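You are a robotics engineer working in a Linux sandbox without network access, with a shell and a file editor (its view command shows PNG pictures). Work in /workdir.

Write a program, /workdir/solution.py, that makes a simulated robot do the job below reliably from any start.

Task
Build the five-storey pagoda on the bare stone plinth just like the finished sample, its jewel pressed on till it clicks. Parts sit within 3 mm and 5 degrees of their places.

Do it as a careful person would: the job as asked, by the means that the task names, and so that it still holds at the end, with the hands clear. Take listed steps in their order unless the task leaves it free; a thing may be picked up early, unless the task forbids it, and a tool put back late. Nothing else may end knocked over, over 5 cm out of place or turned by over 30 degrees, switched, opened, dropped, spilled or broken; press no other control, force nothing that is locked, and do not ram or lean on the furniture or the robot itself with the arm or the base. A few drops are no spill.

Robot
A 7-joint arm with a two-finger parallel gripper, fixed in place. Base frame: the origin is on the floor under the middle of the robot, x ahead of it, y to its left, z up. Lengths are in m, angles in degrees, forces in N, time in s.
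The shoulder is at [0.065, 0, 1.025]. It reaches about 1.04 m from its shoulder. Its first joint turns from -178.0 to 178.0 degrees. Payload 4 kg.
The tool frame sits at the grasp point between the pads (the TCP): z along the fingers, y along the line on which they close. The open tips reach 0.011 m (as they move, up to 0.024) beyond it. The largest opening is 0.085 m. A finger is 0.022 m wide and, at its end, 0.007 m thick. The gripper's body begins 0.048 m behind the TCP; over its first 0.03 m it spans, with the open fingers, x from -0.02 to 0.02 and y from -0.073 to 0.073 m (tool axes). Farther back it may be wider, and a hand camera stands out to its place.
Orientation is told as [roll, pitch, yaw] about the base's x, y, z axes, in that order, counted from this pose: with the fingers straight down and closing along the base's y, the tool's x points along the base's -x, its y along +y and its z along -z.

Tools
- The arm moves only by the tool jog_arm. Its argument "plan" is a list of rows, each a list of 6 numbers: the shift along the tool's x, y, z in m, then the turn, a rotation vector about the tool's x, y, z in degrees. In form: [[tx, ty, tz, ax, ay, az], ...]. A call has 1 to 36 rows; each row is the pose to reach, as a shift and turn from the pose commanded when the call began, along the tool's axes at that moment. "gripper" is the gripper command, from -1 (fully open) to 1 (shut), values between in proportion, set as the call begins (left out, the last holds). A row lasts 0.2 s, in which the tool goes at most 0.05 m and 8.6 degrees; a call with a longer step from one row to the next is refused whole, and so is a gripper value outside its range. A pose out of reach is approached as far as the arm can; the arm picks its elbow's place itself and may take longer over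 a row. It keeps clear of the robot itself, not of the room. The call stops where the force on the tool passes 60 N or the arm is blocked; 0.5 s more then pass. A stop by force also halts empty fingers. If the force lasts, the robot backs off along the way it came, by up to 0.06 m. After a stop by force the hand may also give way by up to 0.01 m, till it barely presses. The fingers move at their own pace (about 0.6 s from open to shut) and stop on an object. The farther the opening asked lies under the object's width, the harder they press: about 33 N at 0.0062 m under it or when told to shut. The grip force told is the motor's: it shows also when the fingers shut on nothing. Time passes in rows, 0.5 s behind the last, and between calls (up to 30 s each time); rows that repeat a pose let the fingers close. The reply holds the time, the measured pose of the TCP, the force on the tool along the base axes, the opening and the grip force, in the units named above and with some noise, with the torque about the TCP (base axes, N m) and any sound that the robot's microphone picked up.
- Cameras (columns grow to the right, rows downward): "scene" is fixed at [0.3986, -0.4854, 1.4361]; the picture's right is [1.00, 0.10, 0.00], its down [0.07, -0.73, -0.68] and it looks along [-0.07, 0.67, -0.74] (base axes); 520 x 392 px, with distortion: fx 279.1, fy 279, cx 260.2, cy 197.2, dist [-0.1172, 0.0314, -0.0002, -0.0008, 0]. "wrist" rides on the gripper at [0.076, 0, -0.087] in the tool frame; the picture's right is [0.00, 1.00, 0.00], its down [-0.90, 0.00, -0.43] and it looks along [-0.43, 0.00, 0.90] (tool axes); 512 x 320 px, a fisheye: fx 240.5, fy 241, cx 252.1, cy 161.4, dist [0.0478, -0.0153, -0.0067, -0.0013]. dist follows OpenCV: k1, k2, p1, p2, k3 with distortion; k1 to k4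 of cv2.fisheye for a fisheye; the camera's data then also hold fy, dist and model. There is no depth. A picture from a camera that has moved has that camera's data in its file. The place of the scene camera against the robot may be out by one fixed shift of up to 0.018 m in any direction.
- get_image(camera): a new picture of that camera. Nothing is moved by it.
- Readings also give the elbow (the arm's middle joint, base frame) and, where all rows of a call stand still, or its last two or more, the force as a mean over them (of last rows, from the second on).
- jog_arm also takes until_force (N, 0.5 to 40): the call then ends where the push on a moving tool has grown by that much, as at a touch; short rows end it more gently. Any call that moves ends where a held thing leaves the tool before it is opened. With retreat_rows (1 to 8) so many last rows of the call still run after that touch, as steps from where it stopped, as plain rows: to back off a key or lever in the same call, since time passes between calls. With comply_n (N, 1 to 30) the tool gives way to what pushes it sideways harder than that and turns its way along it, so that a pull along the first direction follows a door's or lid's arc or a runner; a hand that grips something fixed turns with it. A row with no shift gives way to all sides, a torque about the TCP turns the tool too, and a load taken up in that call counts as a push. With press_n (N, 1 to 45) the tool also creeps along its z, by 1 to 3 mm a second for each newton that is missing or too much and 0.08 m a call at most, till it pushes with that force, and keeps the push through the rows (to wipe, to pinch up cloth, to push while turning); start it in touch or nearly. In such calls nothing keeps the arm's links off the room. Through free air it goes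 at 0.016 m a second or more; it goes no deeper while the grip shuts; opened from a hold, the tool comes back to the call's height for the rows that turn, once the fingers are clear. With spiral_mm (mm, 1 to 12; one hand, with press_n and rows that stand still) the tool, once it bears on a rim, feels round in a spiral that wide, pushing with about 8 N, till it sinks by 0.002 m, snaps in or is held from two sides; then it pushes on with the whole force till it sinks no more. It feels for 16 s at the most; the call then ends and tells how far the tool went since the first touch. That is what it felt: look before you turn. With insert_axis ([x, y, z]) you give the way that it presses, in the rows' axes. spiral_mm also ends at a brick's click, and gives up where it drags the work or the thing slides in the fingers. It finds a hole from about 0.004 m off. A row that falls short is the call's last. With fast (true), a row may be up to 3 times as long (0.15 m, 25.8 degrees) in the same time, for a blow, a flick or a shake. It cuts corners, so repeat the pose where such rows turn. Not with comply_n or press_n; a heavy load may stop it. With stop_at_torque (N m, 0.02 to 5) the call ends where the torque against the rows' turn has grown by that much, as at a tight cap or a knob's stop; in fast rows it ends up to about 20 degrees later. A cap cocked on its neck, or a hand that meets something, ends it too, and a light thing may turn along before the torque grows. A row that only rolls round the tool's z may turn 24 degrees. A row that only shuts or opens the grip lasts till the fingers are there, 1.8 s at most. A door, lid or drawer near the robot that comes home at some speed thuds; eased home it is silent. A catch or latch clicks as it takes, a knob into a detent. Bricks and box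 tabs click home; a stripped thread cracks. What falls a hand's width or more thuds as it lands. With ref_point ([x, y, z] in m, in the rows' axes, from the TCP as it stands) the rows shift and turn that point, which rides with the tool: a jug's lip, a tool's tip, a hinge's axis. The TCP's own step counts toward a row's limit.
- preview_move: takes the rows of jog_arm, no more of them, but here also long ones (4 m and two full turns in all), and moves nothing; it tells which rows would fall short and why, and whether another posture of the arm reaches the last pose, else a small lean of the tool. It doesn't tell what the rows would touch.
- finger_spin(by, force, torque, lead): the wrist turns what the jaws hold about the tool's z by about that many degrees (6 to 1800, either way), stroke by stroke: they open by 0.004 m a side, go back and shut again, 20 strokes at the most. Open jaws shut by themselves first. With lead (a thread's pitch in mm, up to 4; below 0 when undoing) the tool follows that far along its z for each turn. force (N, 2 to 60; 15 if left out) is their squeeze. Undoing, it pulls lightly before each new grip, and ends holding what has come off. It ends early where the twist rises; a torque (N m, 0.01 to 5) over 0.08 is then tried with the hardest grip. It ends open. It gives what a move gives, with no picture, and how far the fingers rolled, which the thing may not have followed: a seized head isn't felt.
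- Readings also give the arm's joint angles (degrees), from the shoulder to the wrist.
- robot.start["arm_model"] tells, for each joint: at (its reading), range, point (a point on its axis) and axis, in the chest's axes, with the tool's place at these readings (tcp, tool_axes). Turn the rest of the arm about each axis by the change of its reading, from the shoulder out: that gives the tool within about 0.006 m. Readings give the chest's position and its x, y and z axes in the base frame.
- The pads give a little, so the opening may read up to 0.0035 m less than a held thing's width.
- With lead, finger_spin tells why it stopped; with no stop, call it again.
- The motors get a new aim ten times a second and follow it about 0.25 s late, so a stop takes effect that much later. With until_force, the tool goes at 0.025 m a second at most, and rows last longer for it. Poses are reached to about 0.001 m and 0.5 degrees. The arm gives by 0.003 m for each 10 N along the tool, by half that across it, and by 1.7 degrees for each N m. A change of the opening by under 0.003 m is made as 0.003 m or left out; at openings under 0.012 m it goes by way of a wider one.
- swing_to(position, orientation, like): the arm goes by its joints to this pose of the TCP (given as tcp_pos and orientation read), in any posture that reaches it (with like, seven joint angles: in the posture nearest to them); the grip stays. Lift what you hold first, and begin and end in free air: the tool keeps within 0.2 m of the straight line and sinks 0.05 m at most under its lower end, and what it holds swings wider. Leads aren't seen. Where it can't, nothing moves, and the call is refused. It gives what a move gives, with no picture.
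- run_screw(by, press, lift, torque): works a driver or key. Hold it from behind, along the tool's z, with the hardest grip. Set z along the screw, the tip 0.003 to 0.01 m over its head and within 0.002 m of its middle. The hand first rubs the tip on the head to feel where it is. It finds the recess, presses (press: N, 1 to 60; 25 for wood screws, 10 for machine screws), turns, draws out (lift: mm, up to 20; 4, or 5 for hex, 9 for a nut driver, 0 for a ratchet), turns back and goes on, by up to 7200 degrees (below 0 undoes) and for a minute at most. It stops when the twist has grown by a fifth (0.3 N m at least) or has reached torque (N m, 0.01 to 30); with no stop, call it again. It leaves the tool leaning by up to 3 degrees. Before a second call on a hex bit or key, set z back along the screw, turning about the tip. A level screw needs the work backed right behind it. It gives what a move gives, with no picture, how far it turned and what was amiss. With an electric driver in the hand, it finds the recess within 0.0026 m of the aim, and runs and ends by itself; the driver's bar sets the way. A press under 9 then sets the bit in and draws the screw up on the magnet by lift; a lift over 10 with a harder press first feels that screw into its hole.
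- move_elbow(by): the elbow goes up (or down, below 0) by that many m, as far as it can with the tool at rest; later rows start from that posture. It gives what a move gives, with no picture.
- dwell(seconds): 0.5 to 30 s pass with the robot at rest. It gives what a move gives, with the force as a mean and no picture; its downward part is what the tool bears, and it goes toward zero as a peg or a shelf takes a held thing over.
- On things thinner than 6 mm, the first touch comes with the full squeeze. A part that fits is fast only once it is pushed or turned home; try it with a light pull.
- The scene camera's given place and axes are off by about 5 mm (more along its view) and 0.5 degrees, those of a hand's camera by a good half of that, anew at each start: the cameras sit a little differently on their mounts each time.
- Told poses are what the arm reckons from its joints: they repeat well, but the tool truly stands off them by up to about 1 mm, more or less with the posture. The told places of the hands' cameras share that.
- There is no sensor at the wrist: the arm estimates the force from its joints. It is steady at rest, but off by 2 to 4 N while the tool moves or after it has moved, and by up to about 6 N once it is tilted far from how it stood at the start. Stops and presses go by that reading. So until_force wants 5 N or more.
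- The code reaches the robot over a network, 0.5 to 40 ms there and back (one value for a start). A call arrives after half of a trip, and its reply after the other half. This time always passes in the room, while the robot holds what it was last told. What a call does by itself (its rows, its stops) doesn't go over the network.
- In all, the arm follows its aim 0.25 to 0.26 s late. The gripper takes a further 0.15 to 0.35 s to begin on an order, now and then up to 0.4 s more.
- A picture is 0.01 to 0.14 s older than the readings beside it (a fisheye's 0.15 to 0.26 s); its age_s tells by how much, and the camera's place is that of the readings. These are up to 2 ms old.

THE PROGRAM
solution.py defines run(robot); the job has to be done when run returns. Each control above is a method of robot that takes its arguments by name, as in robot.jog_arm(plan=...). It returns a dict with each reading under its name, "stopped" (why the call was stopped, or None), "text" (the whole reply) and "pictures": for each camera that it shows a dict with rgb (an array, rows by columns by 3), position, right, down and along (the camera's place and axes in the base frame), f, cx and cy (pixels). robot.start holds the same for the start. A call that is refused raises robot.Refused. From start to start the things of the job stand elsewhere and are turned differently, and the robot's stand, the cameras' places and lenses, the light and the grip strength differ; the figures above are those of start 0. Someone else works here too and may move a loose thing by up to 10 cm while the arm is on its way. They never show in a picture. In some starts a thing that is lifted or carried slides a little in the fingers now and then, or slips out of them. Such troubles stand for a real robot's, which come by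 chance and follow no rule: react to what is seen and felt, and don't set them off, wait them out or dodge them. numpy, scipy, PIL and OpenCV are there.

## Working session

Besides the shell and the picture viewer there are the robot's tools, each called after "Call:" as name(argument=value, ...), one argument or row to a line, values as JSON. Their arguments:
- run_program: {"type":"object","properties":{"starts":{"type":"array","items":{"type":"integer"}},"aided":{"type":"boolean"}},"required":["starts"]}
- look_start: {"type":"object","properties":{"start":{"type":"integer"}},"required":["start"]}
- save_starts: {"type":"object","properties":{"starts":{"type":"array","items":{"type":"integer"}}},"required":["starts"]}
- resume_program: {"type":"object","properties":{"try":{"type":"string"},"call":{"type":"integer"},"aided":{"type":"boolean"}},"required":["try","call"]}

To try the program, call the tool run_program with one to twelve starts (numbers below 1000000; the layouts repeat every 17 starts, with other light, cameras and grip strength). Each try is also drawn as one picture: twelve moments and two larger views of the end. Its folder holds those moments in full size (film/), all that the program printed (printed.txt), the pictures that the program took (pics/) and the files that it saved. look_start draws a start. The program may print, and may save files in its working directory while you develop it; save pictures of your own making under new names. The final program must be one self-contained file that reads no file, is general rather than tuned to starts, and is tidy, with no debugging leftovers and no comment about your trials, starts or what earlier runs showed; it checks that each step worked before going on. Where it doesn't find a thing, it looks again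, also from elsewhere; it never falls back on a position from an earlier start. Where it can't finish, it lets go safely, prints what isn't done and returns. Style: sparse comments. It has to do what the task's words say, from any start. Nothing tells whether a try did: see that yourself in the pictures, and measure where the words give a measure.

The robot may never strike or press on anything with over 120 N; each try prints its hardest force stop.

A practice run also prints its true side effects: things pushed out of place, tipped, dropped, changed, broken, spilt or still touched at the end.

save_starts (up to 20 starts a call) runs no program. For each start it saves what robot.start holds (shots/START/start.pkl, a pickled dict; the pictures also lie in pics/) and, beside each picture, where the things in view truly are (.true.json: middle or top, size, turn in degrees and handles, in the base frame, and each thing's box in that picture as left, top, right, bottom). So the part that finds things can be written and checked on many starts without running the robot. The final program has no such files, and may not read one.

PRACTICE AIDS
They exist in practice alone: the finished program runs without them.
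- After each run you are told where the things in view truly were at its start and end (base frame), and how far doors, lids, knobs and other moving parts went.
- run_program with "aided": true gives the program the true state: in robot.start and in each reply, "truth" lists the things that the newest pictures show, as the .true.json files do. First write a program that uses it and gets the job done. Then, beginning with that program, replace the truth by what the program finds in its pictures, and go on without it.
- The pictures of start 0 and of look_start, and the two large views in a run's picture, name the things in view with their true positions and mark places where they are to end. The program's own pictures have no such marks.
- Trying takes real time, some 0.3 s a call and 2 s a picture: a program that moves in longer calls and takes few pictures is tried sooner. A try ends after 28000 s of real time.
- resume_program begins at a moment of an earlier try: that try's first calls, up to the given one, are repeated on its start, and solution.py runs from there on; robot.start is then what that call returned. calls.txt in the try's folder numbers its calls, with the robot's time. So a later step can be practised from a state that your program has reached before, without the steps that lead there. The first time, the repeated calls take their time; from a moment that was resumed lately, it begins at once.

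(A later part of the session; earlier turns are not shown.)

Call:
run_program(
  starts=[357,272,187,425,431,125,340,142,41,45,46,47],
)

```text
start 357: the program ran to its end; ended at 733 s after 418 calls; force stops 0; side effects: none; picture: runs/032_start357/film.png
truly, at the start (base frame, m): pagoda plinth middle [0.459, 0.412, 0.746], turned -58.0 degrees; largest storey middle [0.474, 0.602, 0.749], turned -63.0 degrees; largest roof middle [0.371, 0.534, 0.744], turned -44.0 degrees; large storey middle [0.594, 0.181, 0.745], turned 46.0 degrees; large roof middle [0.573, 0.311, 0.744], turned -30.0 degrees; medium storey middle [0.834, 0.079, 0.745], turned 104.0 degrees; medium roof middle [0.153, 0.74, 0.744], turned -70.0 degrees; small storey middle [0.264, 0.457, 0.745], turned 116.0 degrees; small roof middle [0.281, 0.649, 0.744], turned -176.0 degrees; smallest storey middle [0.229, 0.57, 0.745], turned -155.0 degrees; smallest roof middle [0.739, 0.192, 0.744], turned -87.0 degrees; square spire foot middle [0.795, 0.017, 0.741], turned 135.0 degrees; spire mast middle [0.696, 0.033, 0.766], turned 162.0 degrees; lotus collar middle [0.635, 0.077, 0.735], turned 115.0 degrees; nine-ring sleeve middle [0.379, 0.325, 0.742], turned -24.0 degrees; flame ornament middle [0.314, 0.398, 0.738], turned 43.0 degrees
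truly, at the end (base frame, m): pagoda plinth middle [0.458, 0.412, 0.746], turned -57.0 degrees; largest roof middle [0.458, 0.412, 0.796], turned -57.0 degrees; large roof middle [0.458, 0.412, 0.837], turned -57.0 degrees; medium roof middle [0.459, 0.412, 0.878], turned -147.0 degrees; small roof middle [0.459, 0.413, 0.919], turned 122.0 degrees; smallest roof middle [0.459, 0.412, 0.96], turned -58.0 degrees; square spire foot middle [0.459, 0.412, 0.974], turned 122.0 degrees; spire mast middle [0.459, 0.413, 1.014], turned -151.0 degrees; lotus collar middle [0.459, 0.413, 0.996], turned 147.0 degrees; nine-ring sleeve middle [0.46, 0.412, 1.014], turned 54.0 degrees; flame ornament middle [0.459, 0.413, 1.034], turned 32.0 degrees; spire jewel middle [0.459, 0.413, 1.053], turned -61.0 degrees
calib [ 0.27 -2.79  2.23 -1.48  2.6  -1.09 -0.89] rms 0.23065254800561147 66 sway 0.061053798882198675
Trying again: the smallest roof is not where it was.
The pagoda is built and its jewel has clicked home.

start 272: the program ran to its end; ended at 727 s after 417 calls; force stops 0; side effects: none; picture: runs/032_start272/film.png
truly, at the start (base frame, m): pagoda plinth middle [0.459, 0.412, 0.746], turned -58.0 degrees; largest storey middle [0.474, 0.602, 0.749], turned -63.0 degrees; largest roof middle [0.371, 0.534, 0.744], turned -44.0 degrees; large storey middle [0.594, 0.181, 0.745], turned 46.0 degrees; large roof middle [0.573, 0.311, 0.744], turned -30.0 degrees; medium storey middle [0.834, 0.079, 0.745], turned 104.0 degrees; medium roof middle [0.153, 0.74, 0.744], turned -70.0 degrees; small storey middle [0.264, 0.457, 0.745], turned 116.0 degrees; small roof middle [0.281, 0.649, 0.744], turned -176.0 degrees; smallest storey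 middle [0.229, 0.57, 0.745], turned -155.0 degrees; smallest roof middle [0.739, 0.192, 0.744], turned -87.0 degrees; square spire foot middle [0.795, 0.017, 0.741], turned 135.0 degrees; spire mast middle [0.696, 0.033, 0.766], turned 162.0 degrees; lotus collar middle [0.635, 0.077, 0.735], turned 115.0 degrees; nine-ring sleeve middle [0.379, 0.325, 0.742], turned -24.0 degrees; flame ornament middle [0.314, 0.398, 0.738], turned 43.0 degrees
truly, at the end (base frame, m): pagoda plinth middle [0.459, 0.412, 0.746], turned -57.0 degrees; largest storey middle [0.459, 0.412, 0.769], turned 33.0 degrees; largest roof middle [0.459, 0.412, 0.796], turned -57.0 degrees; large storey middle [0.459, 0.412, 0.814], turned 33.0 degrees; large roof middle [0.459, 0.412, 0.837], turned -57.0 degrees; medium storey middle [0.459, 0.412, 0.855], turned 123.0 degrees; medium roof middle [0.458, 0.412, 0.878], turned -147.0 degrees; small storey middle [0.459, 0.412, 0.895], turned 123.0 degrees; small roof middle [0.459, 0.412, 0.919], turned 123.0 degrees; smallest storey middle [0.459, 0.412, 0.936], turned 123.0 degrees; smallest roof middle [0.458, 0.412, 0.96], turned -57.0 degrees; square spire foot middle [0.459, 0.412, 0.974], turned 123.0 degrees; spire mast middle [0.459, 0.412, 1.014], turned -139.0 degrees; lotus collar middle [0.458, 0.411, 0.996], turned 148.0 degrees; nine-ring sleeve middle [0.459, 0.412, 1.014], turned 39.0 degrees; flame ornament middle [0.459, 0.412, 1.034], turned 32.0 degrees
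calib [ 2.15  2.17  4.26  1.37  2.18 -1.97 -0.35] rms 0.272880808860121 60 sway 0.04354560191211254
Trying again: the mast slipped out.
The pagoda is built and its jewel has clicked home.

start 187: the program ran to its end; ended at 733 s after 414 calls; force stops 0; side effects: none; picture: runs/032_start187/film.png
truly, at the start (base frame, m): pagoda plinth middle [0.459, 0.412, 0.746], turned -58.0 degrees; largest storey middle [0.474, 0.602, 0.749], turned -63.0 degrees; largest roof middle [0.371, 0.534, 0.744], turned -44.0 degrees; large storey middle [0.594, 0.181, 0.745], turned 46.0 degrees; large roof middle [0.573, 0.311, 0.744], turned -30.0 degrees; medium storey middle [0.834, 0.079, 0.745], turned 104.0 degrees; medium roof middle [0.153, 0.74, 0.744], turned -70.0 degrees; small storey middle [0.264, 0.457, 0.745], turned 116.0 degrees; small roof middle [0.281, 0.649, 0.744], turned -176.0 degrees; smallest storey middle [0.229, 0.57, 0.745], turned -155.0 degrees; smallest roof middle [0.739, 0.192, 0.744], turned -87.0 degrees; square spire foot middle [0.795, 0.017, 0.741], turned 135.0 degrees; spire mast middle [0.696, 0.033, 0.766], turned 162.0 degrees; lotus collar middle [0.635, 0.077, 0.735], turned 115.0 degrees; nine-ring sleeve middle [0.379, 0.325, 0.742], turned -24.0 degrees; flame ornament middle [0.314, 0.398, 0.738], turned 43.0 degrees
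truly, at the end (base frame, m): pagoda plinth middle [0.459, 0.412, 0.746], turned -58.0 degrees; largest roof middle [0.459, 0.412, 0.796], turned -58.0 degrees; large roof middle [0.46, 0.413, 0.837], turned -58.0 degrees; medium roof middle [0.46, 0.413, 0.878], turned -148.0 degrees; small roof middle [0.46, 0.413, 0.919], turned 122.0 degrees; smallest roof middle [0.46, 0.412, 0.96], turned -58.0 degrees; square spire foot middle [0.46, 0.412, 0.974], turned 122.0 degrees; spire mast middle [0.46, 0.412, 1.014], turned -151.0 degrees; lotus collar middle [0.46, 0.412, 0.996], turned 147.0 degrees; nine-ring sleeve middle [0.46, 0.412, 1.014], turned 38.0 degrees; flame ornament middle [0.461, 0.412, 1.034], turned 32.0 degrees; spire jewel middle [0.46, 0.412, 1.053], turned -140.0 degrees
calib [ 0.77 -0.94  2.08 -0.23  0.5   1.45 -0.68] rms 0.26613801528681924 67 sway 0.03997568307932224
The pagoda is built and its jewel has clicked home.

start 425: the program ran to its end; ended at 744 s after 415 calls; force stops 0; side effects: none; picture: runs/032_start425/film.png
truly, at the start (base frame, m): pagoda plinth middle [0.459, 0.412, 0.746], turned -58.0 degrees; largest storey middle [0.474, 0.602, 0.749], turned -63.0 degrees; largest roof middle [0.371, 0.534, 0.744], turned -44.0 degrees; large storey middle [0.594, 0.181, 0.745], turned 46.0 degrees; large roof middle [0.573, 0.311, 0.744], turned -30.0 degrees; medium storey middle [0.834, 0.079, 0.745], turned 104.0 degrees; medium roof middle [0.153, 0.74, 0.744], turned -70.0 degrees; small storey middle [0.264, 0.457, 0.745], turned 116.0 degrees; small roof middle [0.281, 0.649, 0.744], turned -176.0 degrees; smallest storey middle [0.229, 0.57, 0.745], turned -155.0 degrees; smallest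 roof middle [0.739, 0.192, 0.744], turned -87.0 degrees; square spire foot middle [0.795, 0.017, 0.741], turned 135.0 degrees; spire mast middle [0.696, 0.033, 0.766], turned 162.0 degrees; lotus collar middle [0.635, 0.077, 0.735], turned 115.0 degrees; nine-ring sleeve middle [0.379, 0.325, 0.742], turned -24.0 degrees; flame ornament middle [0.314, 0.398, 0.738], turned 43.0 degrees
truly, at the end (base frame, m): pagoda plinth middle [0.458, 0.412, 0.746], turned -57.0 degrees; largest roof middle [0.458, 0.412, 0.796], turned -57.0 degrees; large roof middle [0.458, 0.412, 0.837], turned -57.0 degrees; medium roof middle [0.458, 0.412, 0.878], turned -147.0 degrees; small roof middle [0.458, 0.412, 0.919], turned 122.0 degrees; smallest roof middle [0.458, 0.412, 0.96], turned -57.0 degrees; square spire foot middle [0.458, 0.412, 0.974], turned 123.0 degrees; spire mast middle [0.458, 0.411, 1.014], turned -150.0 degrees; lotus collar middle [0.459, 0.411, 0.996], turned 148.0 degrees; nine-ring sleeve middle [0.459, 0.411, 1.014], turned 39.0 degrees; flame ornament middle [0.458, 0.411, 1.034], turned 32.0 degrees; spire jewel middle [0.458, 0.411, 1.053], turned -137.0 degrees
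calib [-2.81 -0.33 -0.71 -0.39 -1.51 -0.64 -0.61] rms 0.23970507549485723 82 sway 0.04683605902359012
The pagoda is built and its jewel has clicked home.

start 431: the program ran to its end; ended at 720 s after 411 calls; force stops 0; side effects: none; picture: runs/032_start431/film.png
truly, at the start (base frame, m): pagoda plinth middle [0.534, 0.376, 0.746], turned -38.0 degrees; largest storey middle [0.289, 0.446, 0.749], turned 147.0 degrees; largest roof middle [0.422, 0.482, 0.744], turned -36.0 degrees; large storey middle [0.687, 0.058, 0.745], turned 165.0 degrees; large roof middle [0.658, 0.298, 0.744], turned -39.0 degrees; medium storey middle [0.553, 0.223, 0.745], turned 136.0 degrees; medium roof middle [0.117, 0.692, 0.744], turned 5.0 degrees; small storey middle [0.192, 0.517, 0.745], turned 51.0 degrees; small roof middle [0.322, 0.64, 0.744], turned 149.0 degrees; smallest storey middle [0.186, 0.62, 0.745], turned -129.0 degrees; smallest roof middle [0.713, 0.186, 0.744], turned -82.0 degrees; square spire foot middle [0.877, 0.088, 0.741], turned 65.0 degrees; spire mast middle [0.466, 0.255, 0.766], turned 153.0 degrees; lotus collar middle [0.446, 0.312, 0.735], turned -68.0 degrees; nine-ring sleeve middle [0.477, 0.554, 0.742], turned 74.0 degrees; flame ornament middle [0.248, 0.535, 0.738], turned 51.0 degrees
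truly, at the end (base frame, m): pagoda plinth middle [0.534, 0.376, 0.746], turned -38.0 degrees; largest roof middle [0.534, 0.377, 0.796], turned -38.0 degrees; large roof middle [0.533, 0.377, 0.837], turned 52.0 degrees; medium roof middle [0.533, 0.377, 0.878], turned -38.0 degrees; small roof middle [0.533, 0.377, 0.919], turned 142.0 degrees; smallest roof middle [0.533, 0.377, 0.96], turned -38.0 degrees; square spire foot middle [0.533, 0.378, 0.974], turned 142.0 degrees; spire mast middle [0.533, 0.378, 1.014], turned -170.0 degrees; lotus collar middle [0.534, 0.378, 0.996], turned -136.0 degrees; nine-ring sleeve middle [0.533, 0.378, 1.014], turned 95.0 degrees; flame ornament middle [0.533, 0.378, 1.034], turned -38.0 degrees; spire jewel middle [0.533, 0.378, 1.053], turned -121.0 degrees
calib [-1.93  0.86  2.25  0.91  2.74  5.5  -0.84] rms 0.29909399774832107 68 sway 0.05035789943541359
The pagoda is built and its jewel has clicked home.

start 125: the program ran to its end; ended at 490 s after 278 calls; force stops 0; side effects: none; picture: runs/032_start125/film.png
truly, at the start (base frame, m): pagoda plinth middle [0.534, 0.376, 0.746], turned -38.0 degrees; largest storey middle [0.289, 0.446, 0.749], turned 147.0 degrees; largest roof middle [0.422, 0.482, 0.744], turned -36.0 degrees; large storey middle [0.687, 0.058, 0.745], turned 165.0 degrees; large roof middle [0.658, 0.298, 0.744], turned -39.0 degrees; medium storey middle [0.553, 0.223, 0.745], turned 136.0 degrees; medium roof middle [0.117, 0.692, 0.744], turned 5.0 degrees; small storey middle [0.192, 0.517, 0.745], turned 51.0 degrees; small roof middle [0.322, 0.64, 0.744], turned 149.0 degrees; smallest storey middle [0.186, 0.62, 0.745], turned -129.0 degrees;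 smallest roof middle [0.713, 0.186, 0.744], turned -82.0 degrees; square spire foot middle [0.877, 0.088, 0.741], turned 65.0 degrees; spire mast middle [0.466, 0.255, 0.766], turned 153.0 degrees; lotus collar middle [0.446, 0.312, 0.735], turned -68.0 degrees; nine-ring sleeve middle [0.477, 0.554, 0.742], turned 74.0 degrees; flame ornament middle [0.248, 0.535, 0.738], turned 51.0 degrees
truly, at the end (base frame, m): pagoda plinth middle [0.533, 0.376, 0.746], turned -38.0 degrees; largest roof middle [0.534, 0.377, 0.796], turned -38.0 degrees; large roof middle [0.533, 0.377, 0.837], turned 52.0 degrees; medium roof middle [0.533, 0.377, 0.878], turned -38.0 degrees; small storey middle [0.533, 0.377, 0.896], turned 52.0 degrees; small roof middle [0.533, 0.376, 0.919], turned 52.0 degrees; smallest storey middle [0.533, 0.377, 0.937], turned -128.0 degrees; smallest roof middle [0.533, 0.377, 0.96], turned -38.0 degrees; square spire foot middle [0.959, 0.124, 0.741], turned 59.0 degrees; spire mast middle [0.466, 0.255, 0.766], turned 153.0 degrees; lotus collar middle [0.446, 0.312, 0.735], turned -68.0 degrees; nine-ring sleeve middle [0.477, 0.554, 0.742], turned 74.0 degrees; flame ornament middle [0.248, 0.535, 0.738], turned 51.0 degrees; spire jewel middle [0.339, 0.55, 0.739], turned -95.0 degrees
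calib [-1.33  0.4  -1.05 -5.19  1.24 -3.05 -0.19] rms 0.27595263360322886 64 sway 0.05473052131654916
Trying again: the spire foot is not where it was.
Stopped: the hand cannot get at the spire foot.
Not done: put on the spire foot, put on the mast, put on the lotus collar, put on the nine-ring sleeve, put on the flame ornament, put on the jewel, press the jewel home.

start 340: the program ran to its end; ended at 758 s after 427 calls; force stops 0; side effects: none; picture: runs/032_start340/film.png
truly, at the start (base frame, m): pagoda plinth middle [0.459, 0.412, 0.746], turned -58.0 degrees; largest storey middle [0.474, 0.602, 0.749], turned -63.0 degrees; largest roof middle [0.371, 0.534, 0.744], turned -44.0 degrees; large storey middle [0.594, 0.181, 0.745], turned 46.0 degrees; large roof middle [0.573, 0.311, 0.744], turned -30.0 degrees; medium storey middle [0.834, 0.079, 0.745], turned 104.0 degrees; medium roof middle [0.153, 0.74, 0.744], turned -70.0 degrees; small storey middle [0.264, 0.457, 0.745], turned 116.0 degrees; small roof middle [0.281, 0.649, 0.744], turned -176.0 degrees; smallest storey middle [0.229, 0.57, 0.745], turned -155.0 degrees; smallest roof middle [0.739, 0.192, 0.744], turned -87.0 degrees; square spire foot middle [0.795, 0.017, 0.741], turned 135.0 degrees; spire mast middle [0.696, 0.033, 0.766], turned 162.0 degrees; lotus collar middle [0.635, 0.077, 0.735], turned 115.0 degrees; nine-ring sleeve middle [0.379, 0.325, 0.742], turned -24.0 degrees; flame ornament middle [0.314, 0.398, 0.738], turned 43.0 degrees
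truly, at the end (base frame, m): pagoda plinth middle [0.459, 0.412, 0.746], turned -57.0 degrees; largest roof middle [0.459, 0.412, 0.796], turned -57.0 degrees; large roof middle [0.458, 0.412, 0.837], turned -57.0 degrees; medium roof middle [0.458, 0.412, 0.878], turned -147.0 degrees; small roof middle [0.459, 0.412, 0.919], turned 123.0 degrees; smallest roof middle [0.459, 0.413, 0.96], turned -57.0 degrees; square spire foot middle [0.459, 0.412, 0.974], turned 123.0 degrees; spire mast middle [0.458, 0.412, 1.014], turned -151.0 degrees; lotus collar middle [0.458, 0.412, 0.996], turned 147.0 degrees; nine-ring sleeve middle [0.458, 0.413, 1.014], turned 38.0 degrees; flame ornament middle [0.458, 0.413, 1.034], turned 32.0 degrees; spire jewel middle [0.458, 0.412, 1.053], turned -137.0 degrees
calib [ 1.73 -0.24  3.5  -1.27  6.69 -1.64 -1.43] rms 0.16975316298231863 73 sway 0.05515361353303241
Trying again: the largest roof is not where it was.
The pagoda is built and its jewel has clicked home.

start 142: the program ran to its end; ended at 701 s after 397 calls; force stops 0; side effects: none; picture: runs/032_start142/film.png
truly, at the start (base frame, m): pagoda plinth middle [0.534, 0.376, 0.746], turned -38.0 degrees; largest storey middle [0.289, 0.446, 0.749], turned 147.0 degrees; largest roof middle [0.422, 0.482, 0.744], turned -36.0 degrees; large storey middle [0.687, 0.058, 0.745], turned 165.0 degrees; large roof middle [0.658, 0.298, 0.744], turned -39.0 degrees; medium storey middle [0.553, 0.223, 0.745], turned 136.0 degrees; medium roof middle [0.117, 0.692, 0.744], turned 5.0 degrees; small storey middle [0.192, 0.517, 0.745], turned 51.0 degrees; small roof middle [0.322, 0.64, 0.744], turned 149.0 degrees; smallest storey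 middle [0.186, 0.62, 0.745], turned -129.0 degrees; smallest roof middle [0.713, 0.186, 0.744], turned -82.0 degrees; square spire foot middle [0.877, 0.088, 0.741], turned 65.0 degrees; spire mast middle [0.466, 0.255, 0.766], turned 153.0 degrees; lotus collar middle [0.446, 0.312, 0.735], turned -68.0 degrees; nine-ring sleeve middle [0.477, 0.554, 0.742], turned 74.0 degrees; flame ornament middle [0.248, 0.535, 0.738], turned 51.0 degrees
truly, at the end (base frame, m): pagoda plinth middle [0.527, 0.406, 0.746], turned -38.0 degrees; largest roof middle [0.527, 0.405, 0.796], turned -38.0 degrees; large roof middle [0.527, 0.405, 0.837], turned 52.0 degrees; medium roof middle [0.527, 0.405, 0.878], turned -38.0 degrees; small roof middle [0.527, 0.405, 0.919], turned 52.0 degrees; smallest roof middle [0.527, 0.405, 0.96], turned -38.0 degrees; square spire foot middle [0.527, 0.405, 0.974], turned 142.0 degrees; spire mast middle [0.527, 0.404, 1.014], turned 160.0 degrees; lotus collar middle [0.527, 0.404, 0.996], turned -16.0 degrees; nine-ring sleeve middle [0.526, 0.405, 1.014], turned 96.0 degrees; flame ornament middle [0.527, 0.404, 1.034], turned -37.0 degrees; spire jewel middle [0.527, 0.404, 1.053], turned -119.0 degrees
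calib [-0.18  1.16  1.48 -3.91  4.72  0.5  -0.06] rms 0.3651235461022324 64 sway 0.041359154340869696
The pagoda is built and its jewel has clicked home.

start 41: the program ran to its end; ended at 713 s after 420 calls; force stops 0; side effects: none; picture: runs/032_start41/film.png
truly, at the start (base frame, m): pagoda plinth middle [0.559, 0.344, 0.746], turned -57.0 degrees; largest storey middle [0.353, 0.405, 0.749], turned 60.0 degrees; largest roof middle [0.454, 0.471, 0.744], turned -53.0 degrees; large storey middle [0.618, 0.081, 0.745], turned -135.0 degrees; large roof middle [0.692, 0.254, 0.744], turned -37.0 degrees; medium storey middle [0.719, 0.121, 0.745], turned -144.0 degrees; medium roof middle [0.195, 0.558, 0.744], turned 101.0 degrees; small storey middle [0.461, 0.251, 0.745], turned -157.0 degrees; small roof middle [0.339, 0.525, 0.744], turned 138.0 degrees; smallest storey middle [0.241, 0.655, 0.745], turned -131.0 degrees; smallest roof middle [0.776, 0.18, 0.744], turned 135.0 degrees; square spire foot middle [0.559, 0.116, 0.741], turned 20.0 degrees; spire mast middle [0.835, 0.143, 0.766], turned -8.0 degrees; lotus collar middle [0.419, 0.338, 0.735], turned 177.0 degrees; nine-ring sleeve middle [0.287, 0.382, 0.742], turned 100.0 degrees
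truly, at the end (base frame, m): pagoda plinth middle [0.559, 0.344, 0.746], turned -57.0 degrees; largest storey middle [0.56, 0.344, 0.769], turned 33.0 degrees; largest roof middle [0.56, 0.344, 0.796], turned -57.0 degrees; large roof middle [0.56, 0.344, 0.837], turned 33.0 degrees; medium storey middle [0.559, 0.344, 0.855], turned -147.0 degrees; medium roof middle [0.559, 0.344, 0.878], turned 34.0 degrees; small storey middle [0.559, 0.344, 0.895], turned 124.0 degrees; small roof middle [0.559, 0.344, 0.919], turned 124.0 degrees; smallest storey middle [0.559, 0.344, 0.936], turned -146.0 degrees; smallest roof middle [0.559, 0.343, 0.96], turned 124.0 degrees; square spire foot middle [0.559, 0.343, 0.974], turned 34.0 degrees; spire mast middle [0.559, 0.344, 1.014], turned 25.0 degrees; lotus collar middle [0.559, 0.343, 0.996], turned 152.0 degrees; nine-ring sleeve middle [0.559, 0.344, 1.014], turned 73.0 degrees; flame ornament middle [0.559, 0.344, 1.034], turned 124.0 degrees; spire jewel middle [0.559, 0.344, 1.053], turned 137.0 degrees
calib [-2.71 -1.59  1.28 -4.86  1.86 -6.31  0.05] rms 0.24280213214180668 57 sway 0.051592925093535615
Trying again: the small roof slipped out.
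The pagoda is built and its jewel has clicked home.

start 45: the program ran to its end; ended at 832 s after 458 calls; force stops 0; side effects: none; picture: runs/032_start45/film.png
truly, at the start (base frame, m): pagoda plinth middle [0.468, 0.357, 0.746], turned -41.0 degrees; largest storey middle [0.234, 0.41, 0.749], turned -131.0 degrees; largest roof middle [0.372, 0.485, 0.744], turned -51.0 degrees; large storey middle [0.758, 0.038, 0.745], turned -165.0 degrees; large roof middle [0.596, 0.233, 0.744], turned -49.0 degrees; medium storey middle [0.802, 0.108, 0.745], turned 71.0 degrees; medium roof middle [0.133, 0.632, 0.744], turned -56.0 degrees; small storey middle [0.394, 0.276, 0.745], turned -126.0 degrees; small roof middle [0.246, 0.58, 0.744], turned 130.0 degrees; smallest storey middle [0.152, 0.479, 0.745], turned -128.0 degrees; smallest roof middle [0.683, 0.163, 0.744], turned -65.0 degrees; square spire foot middle [0.601, 0.069, 0.741], turned 0.0 degrees; spire mast middle [0.768, -0.046, 0.766], turned 145.0 degrees; lotus collar middle [0.42, 0.172, 0.735], turned 7.0 degrees; nine-ring sleeve middle [0.334, 0.353, 0.742], turned -12.0 degrees; flame ornament middle [0.265, 0.471, 0.738], turned -67.0 degrees
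truly, at the end (base frame, m): pagoda plinth middle [0.468, 0.357, 0.746], turned -41.0 degrees; largest storey middle [0.468, 0.357, 0.769], turned -131.0 degrees; largest roof middle [0.469, 0.357, 0.796], turned -41.0 degrees; large storey middle [0.469, 0.357, 0.814], turned -131.0 degrees; large roof middle [0.469, 0.357, 0.837], turned -41.0 degrees; medium storey middle [0.469, 0.357, 0.855], turned -41.0 degrees; medium roof middle [0.469, 0.357, 0.878], turned -131.0 degrees; small storey middle [0.469, 0.357, 0.895], turned -131.0 degrees; small roof middle [0.469, 0.357, 0.919], turned 139.0 degrees; smallest storey middle [0.469, 0.357, 0.936], turned -132.0 degrees; smallest roof middle [0.47, 0.357, 0.96], turned -41.0 degrees; square spire foot middle [0.469, 0.356, 0.974], turned 49.0 degrees; spire mast middle [0.469, 0.356, 1.014], turned -167.0 degrees; lotus collar middle [0.469, 0.356, 0.996], turned 26.0 degrees; nine-ring sleeve middle [0.469, 0.356, 1.014], turned -8.0 degrees; flame ornament middle [0.469, 0.356, 1.034], turned -131.0 degrees
calib [ 1.95  0.68 -2.   -1.32  0.86  6.59 -0.53] rms 0.23219977675544473 94 sway 0.05773025082607105
Trying again: something new stands near the medium storey.
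The pagoda is built and its jewel has clicked home.

start 46: the program ran to its end; ended at 742 s after 411 calls; force stops 0; side effects: none; picture: runs/032_start46/film.png
truly, at the start (base frame, m): pagoda plinth middle [0.469, 0.324, 0.746], turned -40.0 degrees; largest storey middle [0.052, 0.622, 0.749], turned 147.0 degrees; largest roof middle [0.294, 0.395, 0.744], turned -132.0 degrees; large storey middle [0.368, 0.241, 0.745], turned -52.0 degrees; large roof middle [0.56, 0.22, 0.744], turned -47.0 degrees; medium storey middle [0.72, 0.112, 0.745], turned 33.0 degrees; medium roof middle [0.178, 0.601, 0.744], turned -50.0 degrees; small storey middle [0.156, 0.417, 0.745], turned -44.0 degrees; small roof middle [0.244, 0.508, 0.744], turned -35.0 degrees; smallest storey middle [0.107, 0.464, 0.745], turned 98.0 degrees; smallest roof middle [0.61, 0.081, 0.744], turned 79.0 degrees; square spire foot middle [0.521, 0.125, 0.741], turned 146.0 degrees; spire mast middle [0.439, 0.097, 0.766], turned -50.0 degrees; lotus collar middle [0.745, 0.017, 0.735], turned -27.0 degrees; nine-ring sleeve middle [0.489, 0.18, 0.742], turned -110.0 degrees; flame ornament middle [0.373, 0.169, 0.738], turned -139.0 degrees
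truly, at the end (base frame, m): pagoda plinth middle [0.468, 0.324, 0.746], turned -40.0 degrees; largest roof middle [0.469, 0.324, 0.796], turned -130.0 degrees; large roof middle [0.468, 0.324, 0.837], turned -40.0 degrees; medium storey middle [0.468, 0.324, 0.855], turned 50.0 degrees; medium roof middle [0.468, 0.324, 0.878], turned -40.0 degrees; small storey middle [0.468, 0.324, 0.895], turned -130.0 degrees; small roof middle [0.468, 0.324, 0.919], turned -40.0 degrees; smallest storey middle [0.468, 0.324, 0.936], turned 50.0 degrees; smallest roof middle [0.467, 0.324, 0.96], turned 140.0 degrees; square spire foot middle [0.467, 0.323, 0.974], turned 140.0 degrees; spire mast middle [0.467, 0.323, 1.014], turned -30.0 degrees; lotus collar middle [0.467, 0.323, 0.996], turned 8.0 degrees; nine-ring sleeve middle [0.466, 0.323, 1.014], turned -105.0 degrees; flame ornament middle [0.466, 0.323, 1.034], turned -131.0 degrees; spire jewel middle [0.467, 0.323, 1.053], turned -16.0 degrees
calib [ 3.19  4.1  -1.39 -2.59  5.58  1.24 -0.96] rms 0.24924266222352726 55 sway 0.04178083337311685
The pagoda is built and its jewel has clicked home.

start 47: the program ran to its end; ended at 721 s after 405 calls; force stops 0; side effects: none; picture: runs/032_start47/film.png
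truly, at the start (base frame, m): pagoda plinth middle [0.526, 0.221, 0.746], turned 135.0 degrees; largest storey middle [0.374, 0.356, 0.749], turned -134.0 degrees; largest roof middle [0.472, 0.426, 0.744], turned -39.0 degrees; large storey middle [0.678, 0.046, 0.745], turned -111.0 degrees; large roof middle [0.739, 0.209, 0.744], turned 48.0 degrees; medium storey middle [0.847, -0.118, 0.745], turned 0.0 degrees; medium roof middle [0.285, 0.578, 0.744], turned 137.0 degrees; small storey middle [0.336, 0.487, 0.745], turned 45.0 degrees; small roof middle [0.397, 0.534, 0.744], turned -48.0 degrees; smallest storey middle [0.23, 0.485, 0.745], turned -100.0 degrees; smallest roof middle [0.662, 0.298, 0.744], turned -49.0 degrees; square spire foot middle [0.588, 0.13, 0.741], turned -112.0 degrees; spire mast middle [0.931, 0.063, 0.766], turned 102.0 degrees; nine-ring sleeve middle [0.763, 0.068, 0.742], turned 9.0 degrees; flame ornament middle [0.585, 0.34, 0.738], turned -161.0 degrees; spire jewel middle [0.584, 0.432, 0.739], turned -54.0 degrees
truly, at the end (base frame, m): pagoda plinth middle [0.526, 0.221, 0.746], turned 135.0 degrees; largest storey middle [0.526, 0.221, 0.769], turned -135.0 degrees; largest roof middle [0.526, 0.221, 0.796], turned -45.0 degrees; large storey middle [0.526, 0.22, 0.814], turned -45.0 degrees; large roof middle [0.526, 0.22, 0.837], turned 45.0 degrees; medium storey middle [0.525, 0.22, 0.855], turned 45.0 degrees; medium roof middle [0.525, 0.22, 0.878], turned 134.0 degrees; small storey middle [0.525, 0.22, 0.895], turned 45.0 degrees; small roof middle [0.525, 0.22, 0.919], turned -135.0 degrees; smallest storey middle [0.525, 0.22, 0.936], turned -135.0 degrees; smallest roof middle [0.525, 0.22, 0.96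], turned 44.0 degrees; square spire foot middle [0.525, 0.22, 0.974], turned -46.0 degrees; spire mast middle [0.524, 0.22, 1.014], turned 132.0 degrees; lotus collar middle [0.524, 0.22, 0.996], turned 173.0 degrees; nine-ring sleeve middle [0.524, 0.22, 1.014], turned 38.0 degrees; flame ornament middle [0.524, 0.22, 1.034], turned 135.0 degrees
calib [-0.33 -0.03  3.27 -5.18 -1.12 -0.54 -0.18] rms 0.3046130150774361 56 sway 0.038876589807045114
The pagoda is built and its jewel has clicked home.
```

```bash
cd /workdir; grep -h "^  plan" runs/02[56]_start*/trace.txt runs/032_start*/trace.txt | tr -d '[]' | awk '{print $2,$3}' | sort -n | tail -12 | tr '\n' ';'; echo; awk '/== spire foot/{c++} c>=1' runs/032_start125/trace.txt | cut -c1-150 | head -30; grep -B3 -A3 "something new" runs/032_start45/trace.txt | cut -c1-150
```

```text
3.14 28.;3.16 28.;3.25 14.;3.31 35.;3.34 0.;3.39 28.;3.51 28.;3.83 35.;8.12 56.;9.42 49.;10.43 56.;277.78 56.;
== spire foot 458.3
  plan [  2.55  28.   334.65  52.01   0.05]
   go [  0.87   0.09   0.84   0.    28.   -25.35] 3 [17.3, 68.0, 17.2, 36.0, 1.8, 54.5, -39.7] 
   pic 72 call 262
  fit [876.1  88.9 729.8] [ 0.   0.  64.9] 0.99 0.99 72
   go [  0.87   0.09   0.82   0.    28.   -25.09] 1 [17.2, 68.5, 17.0, 37.1, 1.5, 52.8, -39.9] 
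   down [-0.08  0.73 -0.17] [ 0.2   0.1  -0.01] F [-0.1, -1.1, 2.0] open 0.0464 0.0  
   pic 73 call 267
  fit [876.1  88.9 729.8] [ 0.   0.  64.9] 0.00 0.00 121
Trying again: the spire foot is not where it was.
   go [ 0.8   0.08  0.88  0.   20.    6.24] 1 [5.9, 54.6, -0.4, 52.7, 0.2, 52.7, 0.0] 
   pic 74 call 271
   go [ 0.87  0.11  0.86 -0.   30.    7.88] 1 [7.6, 60.8, -0.4, 47.8, 0.4, 41.5, -0.1] 
   pic 75 call 273
   go [ 0.88  0.08  0.86  0.   30.   27.88] 1 [-3.3, 65.5, -14.5, 38.9, -1.1, 49.4, 29.2] 
   pic 76 call 275
   match spire foot 0.79 q 0.68 lean 0 [958.5 125.1 729.8] [ 0.  0. 59.]
   match spire foot 0.61 q 0.39 lean 90 [958.1 126.2 729.8] [ 0.   0.  46.1]
   match spire foot 0.64 q 0.42 lean 180 [956.8 124.2 729.8] [   0.     0.  -118.5]
   match spire foot 0.69 q 0.50 lean 140 [955.4 125.7 729.6] [  0.    0.  152.7]
  sorted 1 1 1 ['spire foot']
  snap 275
== spire foot 481.6
  plan [277.78  56.   329.03 322.01   0.05]
Stopped: the hand cannot get at the spire foot.
   go [ 0.46  0.04  1.18  0.   25.    5.88] 1 [-4.2, -5.4, -8.9, 91.2, -1.4, 69.2, 0.9] 
Not done: put on the spire foot, put on the mast, put on the lotus collar, put on the nine-ring sleeve, put on the flame ornament, put on the jewel, p
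   pic 56 call 163
  fit [801.8 107.7 729.5] [ 0.   0.  71.2] 0.94 1.00 221
  stray [0.83 0.16 0.75] 253 0.5345206430615452
Trying again: something new stands near the medium storey.
   go [ 0.66  0.06  0.92  0.   10.    5.32] 1 [10.5, 38.3, 9.5, 75.6, -7.5, 56.5, 5.5] 
   pic 57 call 167
   go [ 0.45  0.25  0.92  0.   10.   32.59] 1 [32.7, 22.0, 0.6, 104.1, -0.3, 44.0, 0.3] 
```

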